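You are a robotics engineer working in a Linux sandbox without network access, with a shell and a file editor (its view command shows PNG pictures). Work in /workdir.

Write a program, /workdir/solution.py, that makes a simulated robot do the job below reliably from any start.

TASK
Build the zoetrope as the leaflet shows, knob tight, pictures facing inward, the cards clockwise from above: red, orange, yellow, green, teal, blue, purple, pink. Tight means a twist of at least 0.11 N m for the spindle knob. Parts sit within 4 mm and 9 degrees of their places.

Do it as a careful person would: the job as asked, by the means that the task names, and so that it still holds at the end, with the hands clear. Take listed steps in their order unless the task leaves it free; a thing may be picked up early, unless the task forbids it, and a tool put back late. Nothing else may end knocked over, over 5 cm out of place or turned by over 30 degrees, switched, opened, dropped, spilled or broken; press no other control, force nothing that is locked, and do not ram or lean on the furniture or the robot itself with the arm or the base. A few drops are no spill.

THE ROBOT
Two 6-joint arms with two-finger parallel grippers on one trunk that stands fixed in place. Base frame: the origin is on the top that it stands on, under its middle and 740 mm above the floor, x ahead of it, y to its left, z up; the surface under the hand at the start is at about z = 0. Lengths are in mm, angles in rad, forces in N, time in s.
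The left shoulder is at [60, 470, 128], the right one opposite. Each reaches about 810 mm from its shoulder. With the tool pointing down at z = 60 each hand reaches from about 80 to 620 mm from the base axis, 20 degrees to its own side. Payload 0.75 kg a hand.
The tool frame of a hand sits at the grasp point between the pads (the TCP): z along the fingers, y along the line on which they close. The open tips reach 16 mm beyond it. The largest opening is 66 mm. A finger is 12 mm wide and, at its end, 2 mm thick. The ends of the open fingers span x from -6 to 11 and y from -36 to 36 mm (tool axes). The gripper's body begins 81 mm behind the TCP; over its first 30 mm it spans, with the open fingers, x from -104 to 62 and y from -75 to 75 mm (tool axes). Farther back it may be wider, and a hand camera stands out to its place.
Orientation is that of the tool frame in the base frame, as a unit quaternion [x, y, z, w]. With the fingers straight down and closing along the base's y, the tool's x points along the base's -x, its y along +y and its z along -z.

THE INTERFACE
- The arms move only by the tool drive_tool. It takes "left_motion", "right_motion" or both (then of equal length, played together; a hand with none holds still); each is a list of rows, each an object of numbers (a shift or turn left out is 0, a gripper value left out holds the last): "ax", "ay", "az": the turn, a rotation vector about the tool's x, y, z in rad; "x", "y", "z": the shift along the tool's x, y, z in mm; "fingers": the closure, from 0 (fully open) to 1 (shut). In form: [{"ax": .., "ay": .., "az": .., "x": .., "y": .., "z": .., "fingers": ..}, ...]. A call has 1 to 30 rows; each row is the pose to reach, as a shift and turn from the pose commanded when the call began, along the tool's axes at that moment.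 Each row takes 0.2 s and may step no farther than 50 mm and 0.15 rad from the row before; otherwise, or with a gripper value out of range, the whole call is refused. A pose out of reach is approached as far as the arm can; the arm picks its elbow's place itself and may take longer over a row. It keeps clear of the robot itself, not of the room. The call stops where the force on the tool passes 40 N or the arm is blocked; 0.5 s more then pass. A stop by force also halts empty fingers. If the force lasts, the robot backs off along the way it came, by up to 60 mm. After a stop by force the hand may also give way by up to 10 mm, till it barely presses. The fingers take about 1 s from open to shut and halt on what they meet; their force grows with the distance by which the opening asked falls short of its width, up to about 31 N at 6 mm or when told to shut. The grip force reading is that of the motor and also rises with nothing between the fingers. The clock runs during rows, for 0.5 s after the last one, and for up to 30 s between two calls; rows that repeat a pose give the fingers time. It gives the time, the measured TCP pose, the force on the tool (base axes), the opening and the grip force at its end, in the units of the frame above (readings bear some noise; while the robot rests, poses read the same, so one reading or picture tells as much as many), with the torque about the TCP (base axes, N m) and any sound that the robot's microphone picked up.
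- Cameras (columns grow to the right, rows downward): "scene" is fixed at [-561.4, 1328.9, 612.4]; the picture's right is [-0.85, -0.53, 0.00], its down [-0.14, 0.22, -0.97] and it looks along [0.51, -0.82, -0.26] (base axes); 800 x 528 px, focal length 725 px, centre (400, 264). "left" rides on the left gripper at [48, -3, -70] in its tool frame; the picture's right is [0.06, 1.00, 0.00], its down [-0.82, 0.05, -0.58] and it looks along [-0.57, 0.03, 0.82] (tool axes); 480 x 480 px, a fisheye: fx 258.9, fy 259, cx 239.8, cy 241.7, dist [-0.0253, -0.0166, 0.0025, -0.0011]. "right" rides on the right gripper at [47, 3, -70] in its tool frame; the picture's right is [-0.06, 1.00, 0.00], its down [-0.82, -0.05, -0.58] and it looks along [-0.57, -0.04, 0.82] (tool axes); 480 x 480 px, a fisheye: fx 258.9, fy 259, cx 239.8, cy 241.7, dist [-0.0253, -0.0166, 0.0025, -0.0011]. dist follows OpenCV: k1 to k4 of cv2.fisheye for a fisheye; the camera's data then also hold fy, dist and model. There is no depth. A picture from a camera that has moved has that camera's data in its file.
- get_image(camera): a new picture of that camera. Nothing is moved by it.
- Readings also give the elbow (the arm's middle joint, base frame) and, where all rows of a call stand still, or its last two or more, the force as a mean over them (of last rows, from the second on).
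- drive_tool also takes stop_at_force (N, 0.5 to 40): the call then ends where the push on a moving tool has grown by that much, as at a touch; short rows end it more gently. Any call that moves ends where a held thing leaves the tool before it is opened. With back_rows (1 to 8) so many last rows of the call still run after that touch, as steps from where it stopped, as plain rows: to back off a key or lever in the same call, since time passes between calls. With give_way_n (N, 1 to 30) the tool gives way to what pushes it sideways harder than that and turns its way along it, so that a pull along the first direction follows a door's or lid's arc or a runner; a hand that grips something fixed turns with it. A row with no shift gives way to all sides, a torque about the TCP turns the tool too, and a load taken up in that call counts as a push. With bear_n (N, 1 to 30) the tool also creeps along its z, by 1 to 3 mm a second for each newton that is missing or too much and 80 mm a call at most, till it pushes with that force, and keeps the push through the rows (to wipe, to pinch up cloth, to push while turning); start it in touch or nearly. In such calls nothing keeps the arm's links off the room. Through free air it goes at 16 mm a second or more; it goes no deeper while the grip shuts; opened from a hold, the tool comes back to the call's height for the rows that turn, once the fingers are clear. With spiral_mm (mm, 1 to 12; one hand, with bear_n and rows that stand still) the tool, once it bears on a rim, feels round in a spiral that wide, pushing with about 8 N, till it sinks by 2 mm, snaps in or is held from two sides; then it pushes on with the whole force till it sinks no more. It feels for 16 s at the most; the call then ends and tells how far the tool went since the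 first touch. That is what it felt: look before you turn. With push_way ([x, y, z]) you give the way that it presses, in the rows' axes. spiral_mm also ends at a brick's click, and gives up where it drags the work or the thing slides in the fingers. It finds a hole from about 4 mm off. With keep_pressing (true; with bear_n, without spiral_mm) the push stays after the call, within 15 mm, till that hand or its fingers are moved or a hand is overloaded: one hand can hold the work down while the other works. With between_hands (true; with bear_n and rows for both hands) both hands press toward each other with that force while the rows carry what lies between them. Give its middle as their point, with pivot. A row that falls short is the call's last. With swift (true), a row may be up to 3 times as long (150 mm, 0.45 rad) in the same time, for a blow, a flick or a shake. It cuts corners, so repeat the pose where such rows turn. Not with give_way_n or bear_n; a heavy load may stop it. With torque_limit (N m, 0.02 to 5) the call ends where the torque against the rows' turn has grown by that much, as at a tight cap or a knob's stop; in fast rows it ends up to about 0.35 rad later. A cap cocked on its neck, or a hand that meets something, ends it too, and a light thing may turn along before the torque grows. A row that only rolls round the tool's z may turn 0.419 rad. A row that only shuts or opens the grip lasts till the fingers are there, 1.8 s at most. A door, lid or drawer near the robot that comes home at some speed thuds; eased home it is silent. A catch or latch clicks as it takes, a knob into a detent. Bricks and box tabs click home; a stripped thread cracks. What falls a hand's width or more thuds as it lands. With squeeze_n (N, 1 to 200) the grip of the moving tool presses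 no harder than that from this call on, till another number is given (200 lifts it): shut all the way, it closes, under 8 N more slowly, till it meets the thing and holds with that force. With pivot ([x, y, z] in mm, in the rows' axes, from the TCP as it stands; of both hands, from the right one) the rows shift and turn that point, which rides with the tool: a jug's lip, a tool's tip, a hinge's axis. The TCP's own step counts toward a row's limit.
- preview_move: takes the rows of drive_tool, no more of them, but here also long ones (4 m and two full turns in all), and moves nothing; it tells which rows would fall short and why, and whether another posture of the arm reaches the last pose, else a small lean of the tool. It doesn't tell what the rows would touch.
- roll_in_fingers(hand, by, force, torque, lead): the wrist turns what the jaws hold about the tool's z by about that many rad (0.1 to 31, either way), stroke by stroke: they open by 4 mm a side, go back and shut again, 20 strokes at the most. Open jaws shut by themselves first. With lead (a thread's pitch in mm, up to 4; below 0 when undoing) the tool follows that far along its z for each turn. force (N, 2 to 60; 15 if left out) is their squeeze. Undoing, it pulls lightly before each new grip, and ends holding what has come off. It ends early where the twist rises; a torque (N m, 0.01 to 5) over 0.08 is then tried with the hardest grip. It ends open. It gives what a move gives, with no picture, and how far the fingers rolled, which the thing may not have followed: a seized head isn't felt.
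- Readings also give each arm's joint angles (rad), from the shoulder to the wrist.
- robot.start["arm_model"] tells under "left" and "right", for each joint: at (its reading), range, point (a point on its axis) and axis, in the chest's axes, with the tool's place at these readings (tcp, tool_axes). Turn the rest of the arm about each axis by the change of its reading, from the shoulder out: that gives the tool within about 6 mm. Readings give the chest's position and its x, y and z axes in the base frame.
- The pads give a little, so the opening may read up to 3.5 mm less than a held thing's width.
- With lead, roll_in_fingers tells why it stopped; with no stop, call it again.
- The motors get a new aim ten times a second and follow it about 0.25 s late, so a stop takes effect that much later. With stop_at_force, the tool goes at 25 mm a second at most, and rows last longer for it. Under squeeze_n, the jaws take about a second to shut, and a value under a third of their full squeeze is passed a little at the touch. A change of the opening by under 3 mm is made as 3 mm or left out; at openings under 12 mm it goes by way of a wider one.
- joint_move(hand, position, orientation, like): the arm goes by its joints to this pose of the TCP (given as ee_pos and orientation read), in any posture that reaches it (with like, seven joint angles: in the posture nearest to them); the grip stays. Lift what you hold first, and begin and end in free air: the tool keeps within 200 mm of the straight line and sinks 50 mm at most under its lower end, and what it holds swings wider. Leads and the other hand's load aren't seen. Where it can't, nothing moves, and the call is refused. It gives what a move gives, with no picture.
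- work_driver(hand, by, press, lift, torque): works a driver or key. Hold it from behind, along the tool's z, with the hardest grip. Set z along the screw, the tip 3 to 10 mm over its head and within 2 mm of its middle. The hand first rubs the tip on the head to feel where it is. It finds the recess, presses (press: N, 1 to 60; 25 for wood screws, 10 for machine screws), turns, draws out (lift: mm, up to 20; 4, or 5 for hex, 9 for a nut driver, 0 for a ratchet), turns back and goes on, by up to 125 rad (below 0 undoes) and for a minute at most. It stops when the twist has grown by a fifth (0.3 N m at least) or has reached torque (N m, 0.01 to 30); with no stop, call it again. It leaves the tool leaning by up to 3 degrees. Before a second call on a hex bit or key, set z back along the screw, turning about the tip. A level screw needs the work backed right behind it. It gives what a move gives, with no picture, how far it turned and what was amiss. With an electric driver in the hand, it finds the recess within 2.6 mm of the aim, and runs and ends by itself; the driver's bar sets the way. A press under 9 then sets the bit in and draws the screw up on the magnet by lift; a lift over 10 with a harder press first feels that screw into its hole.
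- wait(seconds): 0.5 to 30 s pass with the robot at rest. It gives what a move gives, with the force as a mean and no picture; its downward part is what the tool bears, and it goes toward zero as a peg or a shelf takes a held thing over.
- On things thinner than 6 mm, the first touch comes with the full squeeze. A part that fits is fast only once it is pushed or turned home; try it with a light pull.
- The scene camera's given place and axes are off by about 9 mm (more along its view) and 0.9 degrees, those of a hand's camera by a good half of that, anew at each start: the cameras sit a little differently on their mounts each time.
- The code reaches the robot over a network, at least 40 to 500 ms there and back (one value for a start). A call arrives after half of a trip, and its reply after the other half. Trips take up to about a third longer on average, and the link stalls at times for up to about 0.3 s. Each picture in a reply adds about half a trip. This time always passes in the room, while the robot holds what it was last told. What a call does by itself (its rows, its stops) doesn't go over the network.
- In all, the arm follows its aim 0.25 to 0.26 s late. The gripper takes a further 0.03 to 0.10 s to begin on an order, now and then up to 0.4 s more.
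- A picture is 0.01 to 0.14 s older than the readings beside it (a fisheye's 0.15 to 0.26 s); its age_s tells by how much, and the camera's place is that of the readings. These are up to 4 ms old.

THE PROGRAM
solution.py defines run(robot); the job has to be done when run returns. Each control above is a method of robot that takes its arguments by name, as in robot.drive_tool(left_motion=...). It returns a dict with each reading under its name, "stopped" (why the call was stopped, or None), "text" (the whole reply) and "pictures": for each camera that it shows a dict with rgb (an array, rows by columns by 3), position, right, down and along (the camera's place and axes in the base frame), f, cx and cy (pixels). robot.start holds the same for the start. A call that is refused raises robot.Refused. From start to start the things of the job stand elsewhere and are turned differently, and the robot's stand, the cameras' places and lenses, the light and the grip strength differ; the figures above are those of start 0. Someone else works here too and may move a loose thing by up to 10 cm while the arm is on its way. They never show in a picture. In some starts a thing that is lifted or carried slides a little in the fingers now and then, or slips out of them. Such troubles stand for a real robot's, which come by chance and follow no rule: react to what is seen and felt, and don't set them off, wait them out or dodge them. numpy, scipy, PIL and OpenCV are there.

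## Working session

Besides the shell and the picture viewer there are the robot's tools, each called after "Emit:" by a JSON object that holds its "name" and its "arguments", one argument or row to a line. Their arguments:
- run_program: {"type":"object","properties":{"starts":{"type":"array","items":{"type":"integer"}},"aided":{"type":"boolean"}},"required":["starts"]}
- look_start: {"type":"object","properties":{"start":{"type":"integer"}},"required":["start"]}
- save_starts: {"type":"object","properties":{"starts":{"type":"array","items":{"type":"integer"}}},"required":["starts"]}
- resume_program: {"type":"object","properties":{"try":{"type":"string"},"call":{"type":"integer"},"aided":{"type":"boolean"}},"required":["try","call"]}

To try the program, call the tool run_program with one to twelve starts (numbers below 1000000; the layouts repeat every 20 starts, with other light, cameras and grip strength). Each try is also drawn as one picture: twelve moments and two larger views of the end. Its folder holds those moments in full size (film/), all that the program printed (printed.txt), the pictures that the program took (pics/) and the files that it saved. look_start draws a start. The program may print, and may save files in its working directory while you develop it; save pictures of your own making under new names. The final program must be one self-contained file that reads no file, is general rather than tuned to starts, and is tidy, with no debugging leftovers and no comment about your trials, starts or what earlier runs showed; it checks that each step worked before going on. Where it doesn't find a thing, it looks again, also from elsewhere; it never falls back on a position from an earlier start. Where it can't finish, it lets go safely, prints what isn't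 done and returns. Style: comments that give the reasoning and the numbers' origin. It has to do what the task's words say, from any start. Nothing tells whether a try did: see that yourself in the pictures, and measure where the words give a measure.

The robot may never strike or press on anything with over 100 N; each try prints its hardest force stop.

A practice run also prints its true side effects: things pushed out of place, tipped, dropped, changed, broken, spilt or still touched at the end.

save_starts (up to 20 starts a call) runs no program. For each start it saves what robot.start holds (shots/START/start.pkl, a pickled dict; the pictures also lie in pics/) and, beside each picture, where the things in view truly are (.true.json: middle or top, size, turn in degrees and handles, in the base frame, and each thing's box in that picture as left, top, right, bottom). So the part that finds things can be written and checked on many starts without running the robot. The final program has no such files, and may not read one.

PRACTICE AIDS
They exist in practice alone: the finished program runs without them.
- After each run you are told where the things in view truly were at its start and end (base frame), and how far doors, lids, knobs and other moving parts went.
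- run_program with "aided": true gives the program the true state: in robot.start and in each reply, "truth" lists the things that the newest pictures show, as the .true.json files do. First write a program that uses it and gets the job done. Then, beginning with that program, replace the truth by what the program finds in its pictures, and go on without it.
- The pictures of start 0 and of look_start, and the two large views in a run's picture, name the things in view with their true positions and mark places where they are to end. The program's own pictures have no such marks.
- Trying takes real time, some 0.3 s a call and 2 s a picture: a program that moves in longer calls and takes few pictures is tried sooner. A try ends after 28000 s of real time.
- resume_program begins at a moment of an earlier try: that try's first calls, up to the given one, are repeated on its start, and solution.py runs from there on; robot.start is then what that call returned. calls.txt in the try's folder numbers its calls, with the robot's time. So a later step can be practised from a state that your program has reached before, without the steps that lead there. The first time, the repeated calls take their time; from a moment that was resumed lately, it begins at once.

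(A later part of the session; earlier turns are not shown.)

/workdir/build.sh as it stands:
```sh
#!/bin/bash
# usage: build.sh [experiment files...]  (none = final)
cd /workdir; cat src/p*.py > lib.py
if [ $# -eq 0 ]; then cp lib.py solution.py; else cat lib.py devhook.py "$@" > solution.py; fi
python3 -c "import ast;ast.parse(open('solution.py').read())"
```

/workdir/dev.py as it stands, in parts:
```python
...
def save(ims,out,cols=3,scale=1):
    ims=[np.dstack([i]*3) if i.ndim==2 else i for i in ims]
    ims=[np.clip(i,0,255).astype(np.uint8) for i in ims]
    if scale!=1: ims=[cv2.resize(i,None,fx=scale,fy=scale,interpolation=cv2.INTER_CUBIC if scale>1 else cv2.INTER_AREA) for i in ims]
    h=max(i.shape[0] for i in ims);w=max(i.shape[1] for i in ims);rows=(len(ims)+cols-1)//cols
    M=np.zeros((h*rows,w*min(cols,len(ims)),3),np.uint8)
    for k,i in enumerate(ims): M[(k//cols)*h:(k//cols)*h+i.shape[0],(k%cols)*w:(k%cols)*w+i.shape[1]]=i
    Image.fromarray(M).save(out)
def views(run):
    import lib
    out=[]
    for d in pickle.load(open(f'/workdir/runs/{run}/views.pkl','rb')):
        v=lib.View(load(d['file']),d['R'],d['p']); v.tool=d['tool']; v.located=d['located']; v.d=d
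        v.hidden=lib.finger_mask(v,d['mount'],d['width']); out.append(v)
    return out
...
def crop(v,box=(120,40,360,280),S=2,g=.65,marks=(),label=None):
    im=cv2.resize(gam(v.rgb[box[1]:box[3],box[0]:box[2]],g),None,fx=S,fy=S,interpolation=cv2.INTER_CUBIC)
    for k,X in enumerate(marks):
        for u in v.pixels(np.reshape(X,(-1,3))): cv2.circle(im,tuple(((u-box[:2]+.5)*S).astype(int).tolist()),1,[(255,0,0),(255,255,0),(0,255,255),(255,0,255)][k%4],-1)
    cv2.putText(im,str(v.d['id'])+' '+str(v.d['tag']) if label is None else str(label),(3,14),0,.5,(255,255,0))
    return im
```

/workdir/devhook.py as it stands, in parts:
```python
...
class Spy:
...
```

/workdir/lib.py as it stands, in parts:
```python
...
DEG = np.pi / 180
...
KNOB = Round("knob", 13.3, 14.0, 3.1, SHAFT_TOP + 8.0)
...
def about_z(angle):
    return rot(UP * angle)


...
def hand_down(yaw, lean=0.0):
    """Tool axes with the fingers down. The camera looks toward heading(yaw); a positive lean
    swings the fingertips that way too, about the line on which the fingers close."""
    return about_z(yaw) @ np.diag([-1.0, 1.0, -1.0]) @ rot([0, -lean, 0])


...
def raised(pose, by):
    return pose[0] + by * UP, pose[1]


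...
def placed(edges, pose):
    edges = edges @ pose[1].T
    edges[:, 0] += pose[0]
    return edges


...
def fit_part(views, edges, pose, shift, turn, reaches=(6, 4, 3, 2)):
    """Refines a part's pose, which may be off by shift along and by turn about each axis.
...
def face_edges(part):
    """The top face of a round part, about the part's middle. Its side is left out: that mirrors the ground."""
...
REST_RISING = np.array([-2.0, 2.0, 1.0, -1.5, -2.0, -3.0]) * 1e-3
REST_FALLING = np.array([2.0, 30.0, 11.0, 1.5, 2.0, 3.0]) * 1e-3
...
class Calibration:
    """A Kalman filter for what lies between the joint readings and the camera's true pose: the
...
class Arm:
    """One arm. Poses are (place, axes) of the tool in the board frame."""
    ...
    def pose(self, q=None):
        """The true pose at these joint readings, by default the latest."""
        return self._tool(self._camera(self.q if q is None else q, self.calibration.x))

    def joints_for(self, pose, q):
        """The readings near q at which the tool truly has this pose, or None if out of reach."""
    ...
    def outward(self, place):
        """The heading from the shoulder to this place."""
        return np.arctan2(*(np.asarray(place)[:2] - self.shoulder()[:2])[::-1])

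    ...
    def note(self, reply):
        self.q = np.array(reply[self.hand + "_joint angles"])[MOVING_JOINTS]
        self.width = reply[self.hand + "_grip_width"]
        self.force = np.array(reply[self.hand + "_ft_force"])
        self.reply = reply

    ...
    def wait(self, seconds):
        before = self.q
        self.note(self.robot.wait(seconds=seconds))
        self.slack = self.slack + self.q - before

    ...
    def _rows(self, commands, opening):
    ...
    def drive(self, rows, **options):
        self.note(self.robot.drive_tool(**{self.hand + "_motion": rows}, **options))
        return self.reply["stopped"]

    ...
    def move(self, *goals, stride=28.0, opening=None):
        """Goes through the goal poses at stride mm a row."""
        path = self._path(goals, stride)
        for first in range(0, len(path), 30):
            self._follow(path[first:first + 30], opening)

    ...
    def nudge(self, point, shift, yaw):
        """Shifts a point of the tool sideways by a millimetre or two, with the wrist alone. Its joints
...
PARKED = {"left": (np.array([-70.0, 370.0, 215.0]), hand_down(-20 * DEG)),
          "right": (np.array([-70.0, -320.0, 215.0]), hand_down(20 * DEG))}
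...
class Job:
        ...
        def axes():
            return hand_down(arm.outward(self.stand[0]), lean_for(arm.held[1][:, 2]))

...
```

Emit:
{"name": "run_program", "arguments": {
  "starts": [3,5],
  "aided": true
}}

```text
start 3: the program ran to its end; ended at 321 s after 224 calls; force stops 0; side effects: none; picture: runs/015_start3/film.png
truly, at the start (base frame, mm): bearing collar middle [149.0, -152.0, 8.0], turned 46.0 degrees; slotted turntable middle [296.0, 233.0, 22.0], turned 17.0 degrees; red picture card middle [433.0, 161.0, 49.0], turned -90.0 degrees; orange picture card middle [348.0, -199.0, 49.0], turned -90.0 degrees; yellow picture card middle [433.0, -184.0, 49.0], turned -90.0 degrees; green picture card middle [433.0, 91.0, 49.0], turned -90.0 degrees; teal picture card middle [348.0, -284.0, 49.0], turned -90.0 degrees; blue picture card middle [433.0, -324.0, 49.0], turned -90.0 degrees; purple picture card middle [433.0, 231.0, 49.0], turned -90.0 degrees; pink picture card middle [433.0, -254.0, 49.0], turned -90.0 degrees; spindle knob middle [381.0, -384.0, 14.0], turned -20.0 degrees; spindle stand middle [358.0, -49.0, 45.0], turned -90.0 degrees; zoetrope kit board middle [348.0, -49.0, 13.0], turned -90.0 degrees; zoetrope leaflet middle [619.0, 75.0, 133.0], turned -96.0 degrees
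truly, at the end (base frame, mm): slotted turntable middle [358.0, -49.0, 56.0], turned 4.0 degrees; red picture card middle [433.0, 161.0, 49.0], turned -90.0 degrees; yellow picture card middle [433.0, -184.0, 49.0], turned -90.0 degrees; green picture card middle [433.0, 91.0, 49.0], turned -90.0 degrees; teal picture card middle [348.0, -284.0, 49.0], turned -90.0 degrees; blue picture card middle [433.0, -324.0, 49.0], turned -90.0 degrees; purple picture card middle [433.0, 231.0, 49.0], turned -90.0 degrees; pink picture card middle [433.0, -254.0, 49.0], turned -90.0 degrees; spindle stand middle [358.0, -49.0, 45.0], turned -90.0 degrees; zoetrope kit board middle [348.0, -49.0, 13.0], turned -90.0 degrees; zoetrope leaflet middle [619.0, 75.0, 133.0], turned -96.0 degrees
Not finished: the knob has come off the spindle

start 5: the program ran to its end; ended at 134 s after 77 calls; force stops 0; side effects: none; picture: runs/015_start5/film.png
truly, at the start (base frame, mm): bearing collar middle [162.0, -183.0, 8.0], turned -127.0 degrees; slotted turntable middle [261.0, 179.0, 22.0], turned 140.0 degrees; red picture card middle [433.0, 161.0, 49.0], turned -90.0 degrees; orange picture card middle [348.0, -199.0, 49.0], turned -90.0 degrees; yellow picture card middle [433.0, -184.0, 49.0], turned -90.0 degrees; green picture card middle [433.0, 91.0, 49.0], turned -90.0 degrees; teal picture card middle [348.0, -284.0, 49.0], turned -90.0 degrees; blue picture card middle [433.0, -324.0, 49.0], turned -90.0 degrees; purple picture card middle [433.0, 231.0, 49.0], turned -90.0 degrees; pink picture card middle [433.0, -254.0, 49.0], turned -90.0 degrees; spindle knob middle [273.0, -118.0, 14.0], turned 104.0 degrees; spindle stand middle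 [358.0, -49.0, 45.0], turned -90.0 degrees; zoetrope kit board middle [348.0, -49.0, 13.0], turned -90.0 degrees; zoetrope leaflet middle [608.0, 8.0, 133.0], turned -88.0 degrees
truly, at the end (base frame, mm): bearing collar middle [359.0, -48.0, 33.0], turned -123.0 degrees; slotted turntable middle [261.0, 179.0, 22.0], turned 140.0 degrees; red picture card middle [433.0, 161.0, 49.0], turned -90.0 degrees; orange picture card middle [348.0, -199.0, 49.0], turned -90.0 degrees; yellow picture card middle [433.0, -184.0, 49.0], turned -90.0 degrees; green picture card middle [433.0, 91.0, 49.0], turned -90.0 degrees; teal picture card middle [348.0, -284.0, 49.0], turned -90.0 degrees; blue picture card middle [433.0, -324.0, 49.0], turned -90.0 degrees; purple picture card middle [433.0, 231.0, 49.0], turned -90.0 degrees; pink picture card middle [433.0, -254.0, 49.0], turned -90.0 degrees; spindle knob middle [273.0, -118.0, 14.0], turned 104.0 degrees; spindle stand middle [358.0, -49.0, 45.0], turned -90.0 degrees; zoetrope kit board middle [348.0, -49.0, 13.0], turned -90.0 degrees; zoetrope leaflet middle [608.0, 8.0, 133.0], turned -88.0 degrees
Not finished: the collar is not down on the spindle
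```

```bash
cd /workdir && cut -c1-220 runs/015_start3/log.txt
```

```text
CHECKPOINT survey call 0 t 0.0
survey  [call 0 t 0]
  move left ([-20. 170. 190.] R[  0.   0. -40.])  err [-0.3 -1.6  2.3]
  move left ([-50. 210. 200.] R[ 0.  0. -0.])  err [0.1 1.9 0.8]
  move left ([-70. 320. 200.] R[  0.   0. -60.])  err [-0.6 -0.3  1.1]
  move right ([ 100. -230.  200.] R[ 0.  0. -0.])  err [-0.3 -0.2 -4.6]
  move right ([ -70. -205.  200.] R[ 0.  0. -0.])  err [ 1.5 -0.4  4.3]
  move right ([-110.  -90.  200.] R[  0.   0. -90.])  err [-1.2  0.5 -5. ]
  move right ([  0. -40. 180.] R[ 0.  0. 50.])  err [-1.1 -0.  -3.6]
CHECKPOINT collar call 21 t 32.4
mount collar [call 21 t 32]
  pick collar [call 21 t 32]
      passes (([-205.7  -93.8  123. ] R[ 0.  0. 75.]) ([-205.7  -93.8   19.4] R[ 0.  0. 75.])) -> True 
    choose_grasp collar -> (right ([-198.6 -100.8   19.4] R[ 0.  0. 75.])) 
    move right ([-198.6 -100.8  128. ] R[ 0.  0. 75.])  err [0.1 0.3 5.4]
    look right -> v9  tool [-198.9 -101.3  133.7][ 0.4  0.6 75.3] pred [-0. -0. -0.] w 39.9 
    sight (v9) collar -> ([-199.4 -103.5    8. ] R[ 0. -0. -0.]) T:[-199. -103.    8.] y46 t0
    move right ([-198.8 -101.1   64.5] R[ 0.  0. 75.]) 14 err [ 0.5  0.4 -0.8]
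    look right -> v10  tool [-197.5 -101.    63.7][ 0.1 -0.3 74.9] pred [ 0.2 -0.1  0.1] w 39.9 
    sight (v10 v9) collar -> ([-199.6 -103.2    8.2] R[-0. -0. -0.]) T:[-199. -103.    8.] y46 t0
    move right ([-199.  -100.8   39.7] R[ 0.  0. 75.]) 6 err [ 0.7  0.  -0.1]
    look right -> v11  tool [-198.1 -100.7   39.2][-0.  -0.1 74.8] pred [0.1 0.1 0.1] w 39.9 
    sight (v11 v10) collar -> ([-199.6 -103.3    8.4] R[-0. -0. -0.]) T:[-199. -103.    8.] y46 t0
    move right ([-198.9 -100.8   19.9] R[ 0.  0. 75.]) 4 err [0.7 0.9 0.4]
    look right -> v12  tool [-198.3 -100.3   19.7][-0.1 -0.1 75. ] pred [-0.1 -0.1 -0.2] w 39.9 
    sight (v12) collar -> ([-199.6 -103.2    8.3] R[-0. -0. -0.]) T:[-199. -103.    8.] y46 t0
      grip 0 15 -> 22.400 
      move right ([-199.4 -101.7   48. ] R[-0.2 -0.4 75.1]) 8 err [0.9 1.  2.1]
    close_on right collar v12 -> True 
  pick -> right 
  put_on_spindle right [call 36 t 57]
    move right ([ 11.4   2.2 132.4] R[-0.1 -0.1 54.2])  err [ 1.  -3.2 -4. ]
    move right ([ 11.4   2.2 118.4] R[-0.1 -0.1 54.2]) 5 err [2.3 0.3 0.6]
    line_up right   0.400 [call 38 t 62]
      look right -> v13  tool [ 12.6   3.  118.8][ 0.2  0.1 54.2] pred [-0.1  0.   0. ] w 22.4 T:[ 12.   2. 109.] y16 t1
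      check_load right v13 -> None [ 2.1 -0.1  9.3] lean -0.2 at [ 11.5   1.4 109.4] T:[ 12.   2. 109.] y16 t1
      see_stand v13 -> None [9.71, -0.38] 
      move right ([ 10.9   1.3 104.3] R[-0.1 -0.1 54.2]) 3 err [-0.7  0.   2. ]
      look right -> v14  tool [ 10.6   1.  105.5][-0.  -0.2 54.4] pred [ 0.1 -0.2 -0.3] w 22.4 T:[ 9. -1. 96.] y17 t0
      check_load right v14 -> None [ 2.  -0.   9.4] lean -0.2 at [ 9.5 -0.6 96.1] T:[ 9. -1. 96.] y17 t0
      see_stand v14 -> None [9.76, -0.41] 
    line_up -> v14 
      move right ([10.5  1.2 92.7] R[ 0.  -0.2 54.4]) 3.0 err [-0.1 -0.1 -1.1]
    lower right v14 [ 1.9 -0.  17.4] 75.000 -> None 
    look right -> v15  tool [10.3  1.5 91.8][ 0.  -0.1 54.4] pred [ 0.  -0.1  0.1] w 22.4 T:[ 9.  0. 82.] y17 t0
    check_load right v15 -> None [1.9 0.  9.5] lean -0.2 at [ 9.2 -0.1 82.4] T:[ 9.  0. 82.] y17 t0
    nudge [ 1.9  0.  17.5] [  0.5  -0.3 -74.4] 0 -> None 
      move right ([10.3  1.6 50.4] R[ 0.  -0.1 54.4]) 4 err [1.2 0.8 0.8]
    lower right v15 [ 1.9  0.  17.5] 33.000 4 -> None 
    look right -> v16  tool [11.2  2.2 50.3][ 0.  -0.2 54.5] pred [-0.1 -0.1 -0.3] w 22.4 T:[10.  1. 41.] y17 t0
    grip 38.000 -> 38.400 
  move right ([ 10.8   1.5 135. ] R[-0.1 -0.3 54.5]) 12 err [ 0.6 -0.6 -3.6]
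  look right -> v17  tool [ 11.    1.6 132.7][ 0.1 -0.5 54.5] pred [0.  0.1 0.2] w 38.4 
  height_on_spindle v17 collar -> 35.241 T:[10.  1. 33.] y17 t0
  see_stand v17 -> None [9.75, 0.04] 
CHECKPOINT room call 54 t 79.7
CHECKPOINT turntable call 54 t 79.7
mount turntable [call 54 t 80]
  pick turntable [call 54 t 80]
      move right ([ -70. -320.  215.] R[ 0.  0. 20.])  err [-3.4 -1.2  5.2]
      passes (([-60.3 276.7 123. ] R[ 10.5 -10.5 -45. ]) ([-60.3 276.7  39.4] R[ 10.5 -10.5 -45. ])) -> True 
    choose_grasp turntable -> (left ([-52.4 282.8  39.4] R[ 10.5 -10.5 -45. ])) 
    move left ([-52.4 282.8 128. ] R[ 10.5 -10.5 -45. ])  err [-0.9  0.7 -1.4]
    look left -> v18  tool [-53.  282.  126.1][ 10.  -10.1 -45.2] pred [-0.1 -0.1 -0. ] w 46.4 
    sight (v18) turntable -> ([-52.  281.9  21.5] R[-0.3 -0.1 17.4]) T:[-52. 282.  22.] y17 t0
    move left ([-52.5 282.4  84.8] R[ 10.5 -10.5 -45. ]) 14 err [ 0.2  0.5 -1.6]
    look left -> v19  tool [-52.7 282.7  82.6][ 10.5 -10.2 -44.9] pred [-0.1 -0.1 -0.1] w 46.4 
    sight (v19 v18) turntable -> ([-52.1 281.9  21.7] R[-0.3 -0.1 17.4]) T:[-52. 282.  22.] y17 t0
    move left ([-52.6 282.4  60. ] R[ 10.5 -10.5 -45. ]) 6 err [ 1.3  0.8 -0.4]
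    look left -> v20  tool [-51.6 283.4  59.4][ 10.5 -10.3 -45.1] pred [ 0.1 -0.1  0.1] w 46.4 
    sight (v20 v19) turntable -> ([-52.1 281.9  21.8] R[-0.3 -0.1 17.4]) T:[-52. 282.  22.] y17 t0
    move left ([-52.6 282.4  40. ] R[ 10.5 -10.5 -45. ]) 4 err [ 1.  -0.3 -0.1]
    look left -> v21  tool [-51.9 282.1  39.5][ 10.5 -10.4 -45.2] pred [-0.1 -0.  -0.2] w 46.4 
    sight (v21) turntable -> ([-52.1 281.9  21.8] R[-0.3 -0.1 17.4]) T:[-52. 282.  22.] y17 t0
      grip 0 15 -> 28.900 
      move left ([-53.5 281.8  68.2] R[ 10.5 -10.5 -45. ]) 8 err [-0.1 -0.2  1.2]
    close_on left turntable v21 -> True 
  pick -> left 
  put_on_spindle left [call 70 t 104]
    move left ([  9.8  -0.1 145.7] R[  7.3 -12.6 -59.9])  err [ 2.3  0.8 -6.8]
    move left ([  9.8  -0.1 131.7] R[  7.3 -12.6 -59.9]) 5 err [ 0.5 -1.3 -6.2]
    line_up left   0.400 [call 72 t 109]
      look left -> v22  tool [ 12.5  -0.1 125. ][  6.9 -12.1 -60.1] pred [ 0.2  0.  -0. ] w 28.9 T:[ 12.   0. 109.] y3 t1
      check_load left v22 -> None [ 4.   0.  15.9] lean 14.8 at [ 12.5  -0.  108.7] T:[ 12.   0. 109.] y3 t1
      move left ([  9.6   0.2 118.3] R[  7.3 -12.6 -59.8]) 3 err [ 0.3  1.4 -0.8]
      look left -> v23  tool [  9.7   1.4 117.3][  7.2 -12.6 -59.7] pred [-0.1 -0.1 -0.1] w 28.9 T:[ 10.   1. 101.] y3 t0
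      check_load left v23 -> None [ 3.6  0.1 17. ] lean 17.5 at [ 10.1   0.7 100. ] T:[ 10.   1. 101.] y3 t0
      move left ([  8.8   1.5 126.3] R[  8.7 -14.9 -59.8]) 6 err [-0.   1.6 -1.4]
      move left ([  8.8   1.5 119.3] R[  8.7 -14.9 -59.8]) 3 err [-0.4  0.7  0.1]
      look left -> v24  tool [  8.6   2.2 118.8][  8.7 -14.9 -59.8] pred [ 0.1  0.  -0.2] w 28.9 T:[  9.   2. 102.] y3 t3
      check_load left v24 -> None [ 3.6  0.1 17. ] lean 17.5 at [  9.5   0.8 101.5] T:[  9.   2. 102.] y3 t3
      nudge [ 8.1  0.1 31.3] [ 0.3 -0.7  0.5] -0.001 -> None 
      look left -> v25  tool [  9.2   0.8 117.3][  8.8 -15.2 -59.8] pred [ 0.1 -0.1 -0.1] w 28.9 T:[ 10.   0. 101.] y3 t3
      check_load left v25 -> None [ 3.6  0.1 17. ] lean 17.5 at [ 10.2  -0.7 100.1] T:[ 10.   0. 101.] y3 t3
      nudge [ 8.1  0.1 31.3] [-0.5  0.8  1.9] -0.001 -> None 
      look left -> v26  tool [  7.6   2.1 114.5][  8.3 -14.8 -60.1] pred [ 0.3  0.2 -0.2] w 28.9 T:[ 8.  1. 98.] y3 t3
      check_load left v26 -> None [ 3.6  0.1 17. ] lean 17.5 at [ 8.4  0.8 97.2] T:[ 8.  1. 98.] y3 t3
      move left ([  8.8   1.5 126.3] R[  8.7 -14.9 -59.8]) 6 err [-1.2  1.4 -2.6]
      move left ([  8.8   1.5 119.3] R[  8.7 -14.9 -59.8]) 3 err [-0.1 -0.1  2.3]
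      look left -> v27  tool [  9.3   1.3 122.2][  8.8 -15.  -59.7] pred [ 0.1  0.2 -0.2] w 28.9 T:[ 10.   1. 106.] y3 t3
      check_load left v27 -> None [ 3.6  0.1 17. ] lean 17.6 at [ 10.2  -0.1 105. ] T:[ 10.   1. 106.] y3 t3
    line_up -> v27 
      move left ([  9.1   1.1 107.5] R[  8.8 -15.  -59.7]) 3.0 err [-0.   0.8 -1.2]
    lower left v27 [ 8.1  0.1 31.3] 75.000 -> None 
    look left -> v28  tool [  9.3   1.9 106.2][  8.9 -15.1 -59.7] pred [ 0.1  0.  -0. ] w 28.9 T:[10.  1. 90.] y3 t3
    check_load left v28 -> None [ 3.6  0.1 17. ] lean 17.5 at [10.3  0.4 89. ] T:[10.  1. 90.] y3 t3
    nudge [ 8.1  0.1 31.3] [ -0.6  -0.3 -74. ] 0 -> None 
      move left ([ 9.2  1.9 88.7] R[  8.9 -15.  -59.7]) 4 err [0.5 0.4 1.4]
    lower left v28 [ 8.1  0.1 31.3] 57.000 4 -> None 
    look left -> v29  tool [ 9.3  1.7 90.5][  9.1 -15.3 -59.8] pred [-0.2 -0.1  0.1] w 28.9 T:[10.  1. 74.] y3 t3
    grip 44.000 -> 44.100 
  move left ([  8.8   3.  135. ] R[  8.9 -15.  -59.8]) 12 err [-0.3 -0.6 -1.2]
  look left -> v30  tool [  8.7   2.3 135.4][  8.9 -15.  -59.6] pred [-0.   0.1 -0.1] w 44.1 
  height_on_spindle v30 turntable -> 55.981 T:[10.  0. 56.] y3 t0
  see_stand v30 -> None [10.36, 0.16] [ 0.1 -0.   3.2] 56.0 T:[10.  0. 56.] y3 t0
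CHECKPOINT knob call 102 t 135.9
mount knob [call 102 t 136]
  pick knob [call 102 t 136]
      move left ([-70. 370. 215.] R[  0.   0. -20.])  err [-1.1 -0.   5.4]
      passes (([  26.  -327.8  123. ] R[ 0.  0. -0.]) ([  26.  -327.8   25. ] R[ 0.  0. -0.])) -> True 
    choose_grasp knob -> (right ([  33.  -334.9   25. ] R[ 0.  0. -0.])) 
    move right ([  33.  -334.9  128. ] R[ 0.  0. -0.])  err [ 0.3 -1.1 -3.2]
    look right -> v31  tool [  33.1 -335.9  126.3][-0.4 -0.3 -0.1] pred [-0.1  0.1  0.3] w 42.2 
    sight (v31) knob -> ([  33.3 -335.1   14. ] R[-0. -0. -0.]) T:[  33. -335.   14.] y-20 t0
    move right ([  33.3 -335.1   70. ] R[ 0.  0. -0.]) 14 err [0.8 0.  0. ]
    look right -> v32  tool [  33.5 -335.1   69.2][-0.3 -0.1 -0.2] pred [-0.1 -0.2 -0.2] w 42.2 
    sight (v32 v31) knob -> ([  33.1 -335.    14.1] R[-0. -0. -0.]) T:[  33. -335.   14.] y-20 t0
    move right ([  33.1 -335.    45.1] R[ 0.  0. -0.]) 6 err [-0.3 -0.1 -0.3]
    look right -> v33  tool [  32.7 -335.3   44.3][-0.4 -0.1 -0.1] pred [ 0.  -0.1  0. ] w 42.2 
    sight (v33 v32) knob -> ([  33.  -335.    14.2] R[-0. -0. -0.]) T:[  33. -335.   14.] y-20 t0
    move right ([  33.  -335.    25.2] R[ 0.  0. -0.]) 4 err [-0.2 -0.2 -1. ]
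    look right -> v34  tool [  32.8 -335.4   23.5][ 0.1  0.  -0.1] pred [ 0.1 -0.1 -0. ] w 42.2 
    sight (v34) knob -> ([  33.  -335.    14.2] R[-0. -0. -0.]) T:[  33. -335.   14.] y-20 t0
      grip 0 200 -> 25.100 
      move right ([  32.5 -335.4   53.1] R[ 0.1 -0.  -0.1]) 8 err [-0.  -1.   2.3]
    close_on right knob v34 -> True 
  pick -> right 
  put_on_spindle right [call 118 t 158]
    move right ([ 10.2  -0.  129.3] R[ 0.   0.1 54.2])  err [ 0.8 -0.3 -5.4]
    move right ([ 10.2  -0.  115.3] R[ 0.   0.1 54.2]) 5 err [1.4 1.1 5.8]
    line_up right   0.400 [call 120 t 163]
      look right -> v35  tool [ 11.2   1.2 117.7][-0.1  0.1 53.9] pred [ 0.   0.  -0.1] w 25.1 T:[ 11.   2. 109.] y35 t0
      check_load right v35 -> None [-0.5 -0.1  9. ] lean 0.1 at [ 11.5   1.5 108.7] T:[ 11.   2. 109.] y35 t0
      see_stand v35 -> None [10.45, 0.14] [0.2 0.2 3.1] 56.0 T:[10.  0. 56.] y3 t0
      move right ([ 10.1  -0.2 103. ] R[ 0.   0.1 54.2]) 3 err [ 0.5 -0.9 -1.9]
      look right -> v36  tool [ 10.1  -1.1 101.2][-0.1 -0.1 54.2] pred [-0.1  0.  -0.2] w 25.1 T:[10. -1. 92.] y35 t0
      check_load right v36 -> None [-0.6 -0.1  9.2] lean 0.1 at [10.6 -0.7 92. ] T:[10. -1. 92.] y35 t0
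      see_stand v36 -> None [10.37, 0.16] [0.  0.1 3.2] 56.0 T:[10.  0. 56.] y3 t0
      nudge [-0.6 -0.1 16.2] [-0.2  0.9  2. ] -0.000 -> None 
      look right -> v37  tool [10.2 -0.9 99.5][ 0.1  0.1 54.2] pred [-0.   0.2  0. ] w 25.1 T:[10.  0. 90.] y35 t0
      check_load right v37 -> None [-0.6 -0.1  9.2] lean 0.1 at [10.7 -0.4 90.2] T:[10.  0. 90.] y35 t0
      see_stand v37 -> None [10.34, 0.12] [-0.   0.1  3.1] 56.0 T:[10.  0. 56.] y3 t0
      move right ([  9.9  -0.3 110.2] R[ 0.   0.1 54.2]) 6 err [ 0.1 -1.  -2.5]
      move right ([  9.9  -0.3 103.2] R[ 0.   0.1 54.2]) 3 err [ 0.7 -0.3  0.9]
      look right -> v38  tool [ 10.4  -0.4 104.3][ 0.1  0.1 54.2] pred [-0.1  0.1  0.1] w 25.1 T:[11.  0. 95.] y35 t0
      check_load right v38 -> None [-0.7 -0.1  9.3] lean 0.1 at [10.9  0.1 94.9] T:[11.  0. 95.] y35 t0
      see_stand v38 -> None [10.31, 0.13] [-0.1  0.1  3.1] 56.0 T:[10.  0. 56.] y3 t0
      nudge [-0.7 -0.1 16.3] [-0.6  0.  -0.9] -0.000 -> None 
      look right -> v39  tool [  9.5  -0.  104.3][-0.2  0.3 54. ] pred [0.1 0.1 0.4] w 25.1 T:[10.  0. 95.] y35 t0
      check_load right v39 -> None [-1.  -0.1  9.6] lean 0.1 at [10.1  0.7 94.7] T:[10.  0. 95.] y35 t0
      see_stand v39 -> None [10.36, 0.09] [0.  0.1 3.1] 56.0 T:[10.  0. 56.] y3 t0
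      nudge [-1.  -0.1 16.6] [ 0.3 -0.7 -0.7] 0.005 -> None 
      look right -> v40  tool [  9.3  -1.1 103.4][-0.2  0.  54.2] pred [-0.  -0.2 -0.2] w 25.1 T:[10. -1. 94.] y35 t0
      check_load right v40 -> None [-0.8 -0.1  9.4] lean 0.1 at [ 9.8 -0.6 94. ] T:[10. -1. 94.] y35 t0
      see_stand v40 -> None [10.44, 0.09] [0.1 0.  3.1] 56.0 T:[10.  0. 56.] y3 t0
      nudge [-0.8 -0.1 16.4] [ 0.6  0.7 -0. ] -0.000 -> None 
      look right -> v41  tool [ 10.4  -0.2 103.5][ 0.2  0.3 54.5] pred [0.  0.  0.1] w 25.1 T:[11.  0. 94.] y36 t0
      check_load right v41 -> None [-0.7 -0.1  9.3] lean 0.1 at [11.   0.4 94.2] T:[11.  0. 94.] y36 t0
      see_stand v41 -> None [10.41, 0.06] [0.1 0.  3.1] 56.0 T:[10.  0. 56.] y3 t0
    line_up -> v41 
      move right ([10.4 -0.2 92.2] R[ 0.2  0.3 54.5]) 3.0 err [0. 0. 2.]
    lower right v41 [-0.7 -0.1 16.3] 76.000 -> None 
    look right -> v42  tool [10.2 -0.  94.1][ 0.2  0.4 54.5] pred [-0.2 -0.1 -0.5] w 25.1 T:[11.  0. 85.] y36 t0
    check_load right v42 -> None [-0.7 -0.1  9.3] lean 0.1 at [10.8  0.5 84.8] T:[11.  0. 85.] y36 t0
  tighten  [call 144 t 184]
    roll 2.603 0.100 -> None 
    grip 38.600 -> 38.400 
    look right -> v43  tool [10.7  0.6 93.5][  0.4   0.3 -93.9] pred [-0.  0.  0.] w 38.4 
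    height_on_spindle v43 knob -> 84.679 T:[10.  0. 85.] y-112 t0
    roll -5.188 0.400 -> None 
    line_up right   0.500 [call 149 t 198]
      look right -> v44  tool [ 9.5 -0.8 87.2][   0.1   -0.2 -157.2] pred [0. 0. 0.] w 38.4 
      see_stand v44 -> None [10.49, 0.03] [-0.1 -0.1  3. ] 56.0 T:[11.  0. 56.] y3 t0
      move right ([ 10.5   0.  102.7] R[   0.     0.  -156.8]) 6 err [1.7 0.7 2.6]
      move right ([10.5  0.  95.7] R[   0.     0.  -156.8]) 3 err [1.2 0.  3. ]
      look right -> v45  tool [11.4  0.3 98.4][   0.4    0.5 -156.8] pred [-0.   0.3  0.1] w 38.4 
      see_stand v45 -> None [10.5, 0.03] [-0.1 -0.1  3.1] 56.0 T:[11.  0. 56.] y3 t0
      nudge [ 0.   0.  15.6] [-1.  -0.4 -2.6] -0.001 -> None 
      look right -> v46  tool [10.1  0.1 98.7][   0.1    0.5 -156.8] pred [-0.1 -0.  -0. ] w 38.4 
      see_stand v46 -> None [10.5, 0.03] [-0.1 -0.   3. ] 56.0 T:[11.  0. 56.] y3 t0
    line_up -> v46 
    grip 0 -> 25.100 
    roll 5.201 0.100 -> None 
    grip 38.600 -> 39.100 
    look right -> v47  tool [10.  -0.9 99.1][ -0.1   0.7 -94.5] pred [-0. -0. -0.] w 39.1 
    height_on_spindle v47 knob -> 84.012 T:[10.  0. 84.] y-50 t0
    roll -5.192 0.400 -> None 
    line_up right   0.500 [call 165 t 227]
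      look right -> v48  tool [  9.5  -1.4 100. ][  -0.1    0.5 -157.5] pred [0. 0. 0.] w 39.1 
      see_stand v48 -> None [10.01, -0.16] [-0.1 -0.1  3.8] 56.0 T:[10.  0. 56.] y4 t0
      move right ([10.  -0.2 95.1] R[   0.     0.  -156.8]) 3 err [ 1.6 -0.1 -0.1]
      look right -> v49  tool [11.7 -0.  94.6][   0.     0.1 -156.8] pred [-0.1 -0.1  0.2] w 39.1 
      see_stand v49 -> None [10.05, -0.19] [ 0.  -0.1  3.8] 56.0 T:[10.  0. 56.] y4 t0
      nudge [ 0.   0.  15.6] [-1.7 -0.2  0.4] 0.001 -> None 
      look right -> v50  tool [11.1  0.7 94.5][  -0.2    0.2 -156.6] pred [-0.2  0.1  0. ] w 39.1 
      see_stand v50 -> None [10.02, -0.21] [-0.1 -0.1  3.8] 56.0 T:[10.  0. 56.] y4 t0
      nudge [ 0.   0.  15.6] [-1.  -0.9  0.6] -0.004 -> None 
      look right -> v51  tool [ 9.5  0.2 93.8][  -0.8   -0.2 -157. ] pred [-0.2  0.  -0.5] w 39.1 
      see_stand v51 -> None [10.01, -0.17] [-0.  -0.1  3.8] 56.0 T:[10.  0. 56.] y4 t0
      nudge [ 0.   0.  15.6] [ 0.7 -0.3  1.3] 0.003 -> None 
      look right -> v52  tool [10.1  0.  93.8][  -0.6   -0.2 -156.8] pred [0.  0.1 0.3] w 39.1 
      see_stand v52 -> None [10.0, -0.18] [-0.  -0.1  3.8] 56.0 T:[10.  0. 56.] y4 t0
    line_up -> v52 
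    grip 0 -> 25.100 
    roll 5.208 0.100 -> None 
    grip 38.600 -> 38.000 
    look right -> v53  tool [11.   1.1 91.2][ -0.2   0.1 -94.5] pred [-0. -0. -0.] w 38.0 
    height_on_spindle v53 knob -> 82.750 T:[10.  0. 83.] y13 t0
    roll -5.195 0.400 -> None 
    line_up right   0.500 [call 186 t 258]
      look right -> v54  tool [10.1  0.2 91.3][  -0.5   -0.3 -157.4] pred [0. 0. 0.] w 38.0 
      see_stand v54 -> None [10.16, -0.05] [-0.  -0.1  3.4] 56.0 T:[10.  0. 56.] y3 t0
    line_up -> v54 
    grip 0 -> 25.500 
    roll 5.192 0.100 -> None 
    grip 38.600 -> 38.400 
    look right -> v55  tool [10.7  0.7 90.6][ -0.4  -0.1 -94.3] pred [-0. -0. -0.] w 38.4 
    height_on_spindle v55 knob -> 82.250 T:[10.  0. 82.] y75 t0
    roll -5.192 0.400 -> None 
    line_up right   0.500 [call 195 t 279]
      look right -> v56  tool [10.6  0.5 90. ][  -0.4   -0.3 -157.3] pred [0. 0. 0.] w 38.4 
      see_stand v56 -> None [10.2, 0.04] [-0.1 -0.1  3.4] 56.0 T:[10.  0. 56.] y4 t0
      move right ([ 10.2   0.  100.3] R[   0.     0.  -156.8]) 6 err [ 0.2 -0.2 -1.5]
      move right ([10.2  0.  93.3] R[   0.     0.  -156.8]) 3 err [1.2 0.6 2.4]
      look right -> v57  tool [11.5  0.7 95.2][  -0.    -0.  -156.8] pred [ 0.   0.  -0.2] w 38.4 
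      see_stand v57 -> None [10.17, 0.06] [-0.1 -0.1  3.5] 56.0 T:[10.  0. 56.] y4 t0
      nudge [ 0.   0.  15.6] [-1.3 -0.6 -1.9] -0.001 -> None 
      look right -> v58  tool [ 9.3 -1.2 90.7][  -0.5   -0.4 -157. ] pred [ 0.1  0.1 -0.1] w 38.4 
      see_stand v58 -> None [10.19, 0.07] [-0.  -0.1  3.4] 56.0 T:[10.  0. 56.] y4 t0
      nudge [ 0.   0.  15.6] [1.  1.4 2.6] 0.004 -> None 
      look right -> v59  tool [ 9.6 -0.2 90.4][  -0.5   -0.1 -156.6] pred [-0.  -0.1  0. ] w 38.4 
      see_stand v59 -> None [10.22, 0.08] [-0.  -0.1  3.4] 56.0 T:[10.  0. 56.] y4 t0
      nudge [ 0.   0.  15.6] [0.7 0.3 2.9] -0.003 -> None 
      look right -> v60  tool [10.2 -0.5 90.3][  -0.3   -0.2 -156.9] pred [ 0.  -0.1 -0.1] w 38.4 
      see_stand v60 -> None [10.19, 0.06] [-0.  -0.1  3.4] 56.0 T:[10.  0. 56.] y4 t0
      move right ([ 10.2   0.1 100.3] R[   0.     0.  -156.8]) 6 err [ 0.3 -0.7  0.1]
      move right ([10.2  0.1 93.3] R[   0.     0.  -156.8]) 3 err [1.  0.2 3. ]
      look right -> v61  tool [11.5  0.4 96.2][   0.2    0.2 -156.9] pred [ 0.1 -0.1 -0.1] w 38.4 
      see_stand v61 -> None [10.21, 0.05] [-0.  -0.1  3.4] 56.0 T:[10.  0. 56.] y4 t0
      nudge [ 0.   0.  15.6] [-1.4 -0.4 -2.9] 0.002 -> None 
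      look right -> v62  tool [10.2 -0.4 94.2][  -0.2    0.  -156.5] pred [0.1 0.1 0. ] w 38.4 
      see_stand v62 -> None [10.19, 0.07] [-0.  -0.1  3.4] 56.0 T:[10.  0. 56.] y4 t0
    line_up -> v62 
    grip 0 -> 25.500 
    roll 5.208 0.100 -> None 
    grip 38.600 -> 38.400 
    look right -> v63  tool [ 9.9 -0.7 93.1][ -0.5   0.  -94.7] pred [-0.  0. -0.] w 38.4 
    height_on_spindle v63 knob -> None T:[10.  0. 81.] y137 t0
  tighten TROUBLE the knob has come off the spindle
mount TROUBLE the knob has come off the spindle
move right ([ -70. -320.  215.] R[ 0.  0. 20.])  err [0.4 0.2 5.2]
END ['survey', 'collar', 'room for the turntable', 'turntable'] 224 320.8 62
```

```bash
cd /workdir && cat > t20.py <<'E'
from dev import *
import lib
from lib import *
V=views('015_start3')
ims=[]
for i in (43,47,53,55,63):
    v=V[i]; t=v.d['truth']; k=[x for n,x in t.items() if 'knob' in n][0]; c=np.array(k['centre'])-[348,-49,0]
    ims.append(crop(v,(170,90,330,250),3,marks=[placed(face_edges(KNOB),(c,np.eye(3)))[:,0]]))
    for z in (79,83,87):
        print(i,z,*fit_part([v],face_edges(KNOB),(np.array([10.2,0.06,z]),np.eye(3)),[.5,.5,3],0,(3,2))[0][:1],fit_part([v],face_edges(KNOB),(np.array([10.2,0.06,z]),np.eye(3)),[.5,.5,3],0,(3,2))[1])
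ims.append(crop(V[17],(170,40,330,200),3))
save(ims,'v/a.png',3)
E
python3 t20.py; grep -E "height_on|TROUBLE|sight" runs/015_start5/log.txt | cut -c1-200
```

```text
43 79 [10.37846059  0.19102247 78.54142698] 0.12132346349367752
43 83 [1.05352556e+01 5.67369431e-03 8.45714581e+01] 0.5695017730665243
43 87 [ 1.05309453e+01 -5.56997883e-02  8.45285338e+01] 0.5579526568946017
47 79 [ 9.99537314  0.14786054 78.86553178] 0.16013652654279806
47 83 [10.0111015  -0.10631526 83.98799449] 0.5565185952296955
47 87 [ 1.00131341e+01 -8.58210678e-03  8.42156032e+01] 0.5389141556858608
53 79 [ 1.01151517e+01 -7.46428729e-02  8.01346363e+01] 0.11729014481410896
53 83 [10.22321223 -0.16165384 82.98100052] 0.5200175043008989
53 87 [1.01033059e+01 8.41031639e-02 8.62985866e+01] 0.12148320205869621
55 79 [10.2885642  -0.28894892 80.28398826] 0.20385484255944272
55 83 [10.24202805  0.13028888 82.41096998] 0.5696723388105799
55 87 [1.01588657e+01 6.70893403e-02 8.59361804e+01] 0.09051329153202986
63 79 [10.29333207 -0.13798424 79.95347498] 0.22076639893217728
63 83 [ 9.99750822  0.09330026 81.89711509] 0.490647603972562
63 87 [ 9.98097271  0.22263276 85.19636155] 0.10318602030870924
    sight (v9) collar -> ([-186.1 -134.1    8.2] R[ 0. -0. -0.]) T:[-186. -134.    8.] y-127 t0
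    sight (v10 v9) collar -> ([-212.8 -183.2    8.1] R[ 0.  0. -0.]) T:[-213. -183.    8.] y-127 t0
    sight (v11) collar -> ([-213.  -183.1    8.3] R[-0. -0. -0.]) T:[-213. -183.    8.] y-127 t0
    sight (v12 v11) collar -> ([-212.9 -183.6    8.3] R[-0. -0. -0.]) T:[-213. -183.    8.] y-127 t0
    sight (v13 v12) collar -> ([-212.8 -183.7    8.2] R[-0. -0.  0.]) T:[-213. -183.    8.] y-127 t0
    sight (v14) collar -> ([-212.7 -183.7    8. ] R[0. 0. 0.]) T:[-213. -183.    8.] y-127 t0
  height_on_spindle v23 collar -> 35.961 T:[11.  1. 33.] y-123 t0
mount TROUBLE the collar is not down on the spindle
```

View /workdir/v/a.png

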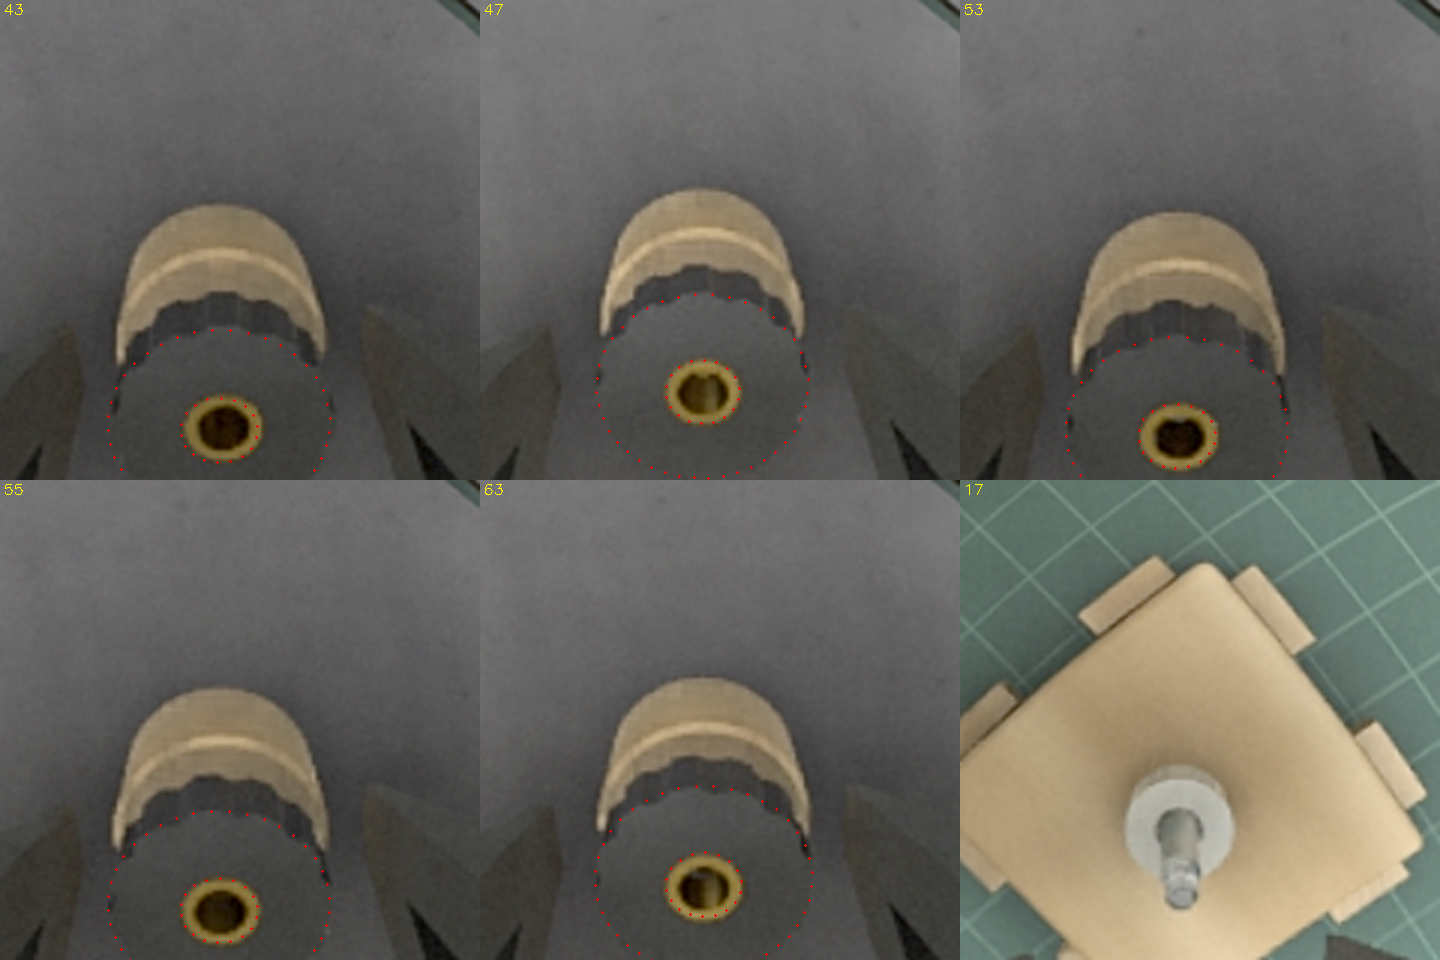

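```bash
cd /workdir && cat > e9.py <<'E'
LOG = open('log.txt', 'a', buffering=1)
def log(*a): print(*a, file=LOG)
def run(robot):
    sp = Spy(robot); cal = Calibration(); cal.x[:2] = -348, 49
    rng = np.random.default_rng(1); np.set_printoptions(precision=2)
    for hand, lean, place in (('right', 0, [54, -44, 130]), ('left', 25 * DEG, [54, 44, 130])):
        a = Arm(sp, hand, cal); axes = hand_down(45 * DEG if hand == 'right' else -45 * DEG, lean); pt = np.array([0, 0, 12]) + (0 if hand == 'right' else 0) + axes.T @ [0, 0, -66]
        for mode in ('edge', 'centre', 'edge', 'centre'):
            errs, lows = [], []
            for rep in range(3):
                a.move((np.array(place) + [rng.normal() * 5, rng.normal() * 5, 30], axes)); a.move((np.array(place, float), axes), stride=4)
                e0 = a.pose()[0] - place
                P = lambda: a.pose()[0] + a.pose()[1] @ pt
                def centre():
                    if mode == 'centre':
                        mid = (REST_RISING + REST_FALLING) / 2; b = a.q
                        a.drive(a._rows([a.q - mid], None)); a.slack = mid + a.q - b
                p0 = P(); centre(); log(hand, mode, 'arrive', e0, 'centring moved', P() - p0)
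                for k in range(5):
                    s = np.r_[rng.normal(size=2) * 0.8, 0]; p0 = P(); a.nudge(pt, s, 0); p1 = P(); centre(); a.wait(0.5); errs.append(np.r_[P() - p0 - s, np.linalg.norm(P() - p1)])
                p0 = P(); a.move(raised(a.pose(), -14), stride=3); lows.append((P() - p0 + [0, 0, 14]) @ about_z(a.outward(place)))
            errs = np.array(errs); errs[:, :3] = errs[:, :3] @ about_z(a.outward(place))
            log(hand, mode, 'nudge rms(out,side,z,after)', np.sqrt((errs ** 2).mean(0)), 'max', np.abs(errs).max(0), 'lower', *lows)
        a.move(PARKED[hand])
E
./build.sh e9.py
```

```text
(no output)
```

Emit:
{"name": "run_program", "arguments": {
  "starts": [3],
  "aided": true
}}

```text
start 3: the program ran to its end; ended at 439 s after 386 calls; force stops 0; side effects: none; picture: runs/016_start3/film.png
truly, at the start (base frame, mm): bearing collar middle [149.0, -152.0, 8.0], turned 46.0 degrees; slotted turntable middle [296.0, 233.0, 22.0], turned 17.0 degrees; red picture card middle [433.0, 161.0, 49.0], turned -90.0 degrees; orange picture card middle [348.0, -199.0, 49.0], turned -90.0 degrees; yellow picture card middle [433.0, -184.0, 49.0], turned -90.0 degrees; green picture card middle [433.0, 91.0, 49.0], turned -90.0 degrees; teal picture card middle [348.0, -284.0, 49.0], turned -90.0 degrees; blue picture card middle [433.0, -324.0, 49.0], turned -90.0 degrees; purple picture card middle [433.0, 231.0, 49.0], turned -90.0 degrees; pink picture card middle [433.0, -254.0, 49.0], turned -90.0 degrees; spindle knob middle [381.0, -384.0, 14.0], turned -20.0 degrees; spindle stand middle [358.0, -49.0, 45.0], turned -90.0 degrees; zoetrope kit board middle [348.0, -49.0, 13.0], turned -90.0 degrees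; zoetrope leaflet middle [619.0, 75.0, 133.0], turned -96.0 degrees
truly, at the end (base frame, mm): bearing collar middle [149.0, -152.0, 8.0], turned 46.0 degrees; slotted turntable middle [296.0, 233.0, 22.0], turned 17.0 degrees; red picture card middle [433.0, 161.0, 49.0], turned -90.0 degrees; orange picture card middle [348.0, -199.0, 49.0], turned -90.0 degrees; yellow picture card middle [433.0, -184.0, 49.0], turned -90.0 degrees; green picture card middle [433.0, 91.0, 49.0], turned -90.0 degrees; teal picture card middle [348.0, -284.0, 49.0], turned -90.0 degrees; blue picture card middle [433.0, -324.0, 49.0], turned -90.0 degrees; purple picture card middle [433.0, 231.0, 49.0], turned -90.0 degrees; pink picture card middle [433.0, -254.0, 49.0], turned -90.0 degrees; spindle knob middle [381.0, -384.0, 14.0], turned -20.0 degrees; spindle stand middle [358.0, -49.0, 45.0], turned -90.0 degrees; zoetrope kit board middle [348.0, -49.0, 13.0], turned -90.0 degrees; zoetrope leaflet middle [619.0, 75.0, 133.0], turned -96.0 degrees
```

```bash
cd /workdir && cat runs/016_start3/log.txt | cut -c1-220
```

```text
right edge arrive [-0.13  2.38 -1.86] centring moved [0. 0. 0.]
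right edge arrive [-0.36  2.76  2.2 ] centring moved [0. 0. 0.]
right edge arrive [-2.06  0.27  1.54] centring moved [0. 0. 0.]
right edge nudge rms(out,side,z,after) [0.8  0.73 0.96 0.78] max [1.43 2.18 2.47 1.43] lower [0.63 0.55 1.51] [ 3.19 -0.56  4.49] [-2.41  0.01 -0.65]
right centre arrive [-0.35 -1.62  1.95] centring moved [-0.24  0.56 -0.3 ]
right centre arrive [1.43 0.01 4.38] centring moved [-0.63 -0.69 -1.8 ]
right centre arrive [0.71 0.89 4.29] centring moved [-0.42 -0.46 -1.2 ]
right centre nudge rms(out,side,z,after) [0.87 0.35 0.86 0.88] max [1.98 0.63 2.1  2.31] lower [ 1.9  -0.    1.56] [-0.9   0.01  1.24] [-0.5  -0.55  0.4 ]
right edge arrive [-0.8   1.67  3.69] centring moved [0. 0. 0.]
right edge arrive [1.63 1.15 3.21] centring moved [0. 0. 0.]
right edge arrive [-0.85  0.66  0.19] centring moved [0. 0. 0.]
right edge nudge rms(out,side,z,after) [0.6  0.71 0.68 0.62] max [1.1  1.35 1.6  1.38] lower [-0.2   0.01  0.01] [1.36 0.52 1.58] [ 0.82 -0.01  3.2 ]
right centre arrive [0.72 0.32 1.15] centring moved [-0.19 -0.21  0.  ]
right centre arrive [0.77 0.8  1.72] centring moved [-0.4  -0.44 -0.6 ]
right centre arrive [ 0.23 -0.39  1.12] centring moved [-0.06 -0.06 -1.2 ]
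right centre nudge rms(out,side,z,after) [1.12 0.88 0.99 1.03] max [2.96 2.05 1.92 1.91] lower [ 0.44 -0.    2.  ] [ 0.7  -0.01  0.39] [1.84 0.   1.05]
left edge arrive [ 0.28  0.36 -2.13] centring moved [0. 0. 0.]
left edge arrive [-1.4 -0.5  2.3] centring moved [0. 0. 0.]
left edge arrive [-0.31 -0.52  2.76] centring moved [0. 0. 0.]
left edge nudge rms(out,side,z,after) [0.58 0.72 1.37 0.86] max [1.05 1.48 3.87 1.63] lower [-0.45 -0.43 -0.97] [2.49 0.3  4.79] [2.6  0.28 5.08]
left centre arrive [-0.29 -0.23  0.55] centring moved [ 0.33  0.84 -0.13]
left centre arrive [-0.19 -1.57  0.74] centring moved [0.55 0.32 0.34]
left centre arrive [ 0.25 -2.48  4.4 ] centring moved [-0.8   1.12 -3.03]
left centre nudge rms(out,side,z,after) [0.87 0.69 1.3  1.59] max [1.46 1.28 2.23 2.43] lower [-1.48 -1.72  1.07] [-0.21  0.94  1.42] [-1.12 -1.45 -1.38]
left edge arrive [-0.29 -0.62  3.23] centring moved [0. 0. 0.]
left edge arrive [ 0.29 -0.76  2.3 ] centring moved [0. 0. 0.]
left edge arrive [-0.41 -2.47  6.6 ] centring moved [0. 0. 0.]
left edge nudge rms(out,side,z,after) [0.96 0.66 1.39 0.93] max [2.09 1.53 3.   1.64] lower [ 1.29 -0.89  3.77] [ 1.69 -0.54  2.52] [ 1.87 -1.58  5.36]
left centre arrive [-0.19 -1.93  4.39] centring moved [-0.4   0.88 -1.96]
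left centre arrive [-1.08 -1.07  1.45] centring moved [-0.85  1.28 -0.52]
left centre arrive [ 2.28 -0.12  4.09] centring moved [ 0.58 -0.93  0.73]
left centre nudge rms(out,side,z,after) [1.04 0.62 0.99 1.23] max [2.12 1.27 3.1  2.73] lower [-1.12 -1.52  0.37] [ 0.96 -0.23  1.14] [-0.47 -0.09 -1.23]
```

```bash
cd /workdir && cat > e9.py <<'E'
LOG = open('log.txt', 'a', buffering=1)
def log(*a): print(*a, file=LOG)
def run(robot):
    sp = Spy(robot); cal = Calibration(); cal.x[:2] = -348, 49
    rng = np.random.default_rng(1); np.set_printoptions(precision=0)
    a = Arm(sp, 'right', cal); axes = hand_down(45 * DEG); place = np.array([54, -44, 130.])
    def series(tag, q0, n=3):
        out = [a.q - q0]
        for t in (0.5, 0.5, 2)[:n]:
            a.note(sp.wait(seconds=t)); out.append(a.q - q0)
        log(tag, *[np.round(o / 1.534e-3).astype(int) for o in out])
    for rep in range(3):
        a.move((place + [rng.normal() * 5, rng.normal() * 5, 30], axes)); a.move((place, axes), stride=4)
        series('arrive', a.joints_for((place, axes), a.q))
        for j in (0, 3, 4, 2, 1):
            for d in (4, 2, 2, -4, -2, -2):
                if j != (0, 3, 4, 2, 1)[(rep * 2) % 5] and j != (0, 3, 4, 2, 1)[(rep * 2 + 1) % 5]: continue
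                q0 = a.q; c = a.q - a.slack; c[j] += d * 1.534e-3
                a.drive(a._rows([c], None)); series('j%d %+d' % (j, d), q0); a.slack = a.q - c
E
./build.sh e9.py
```

```text
(no output)
```

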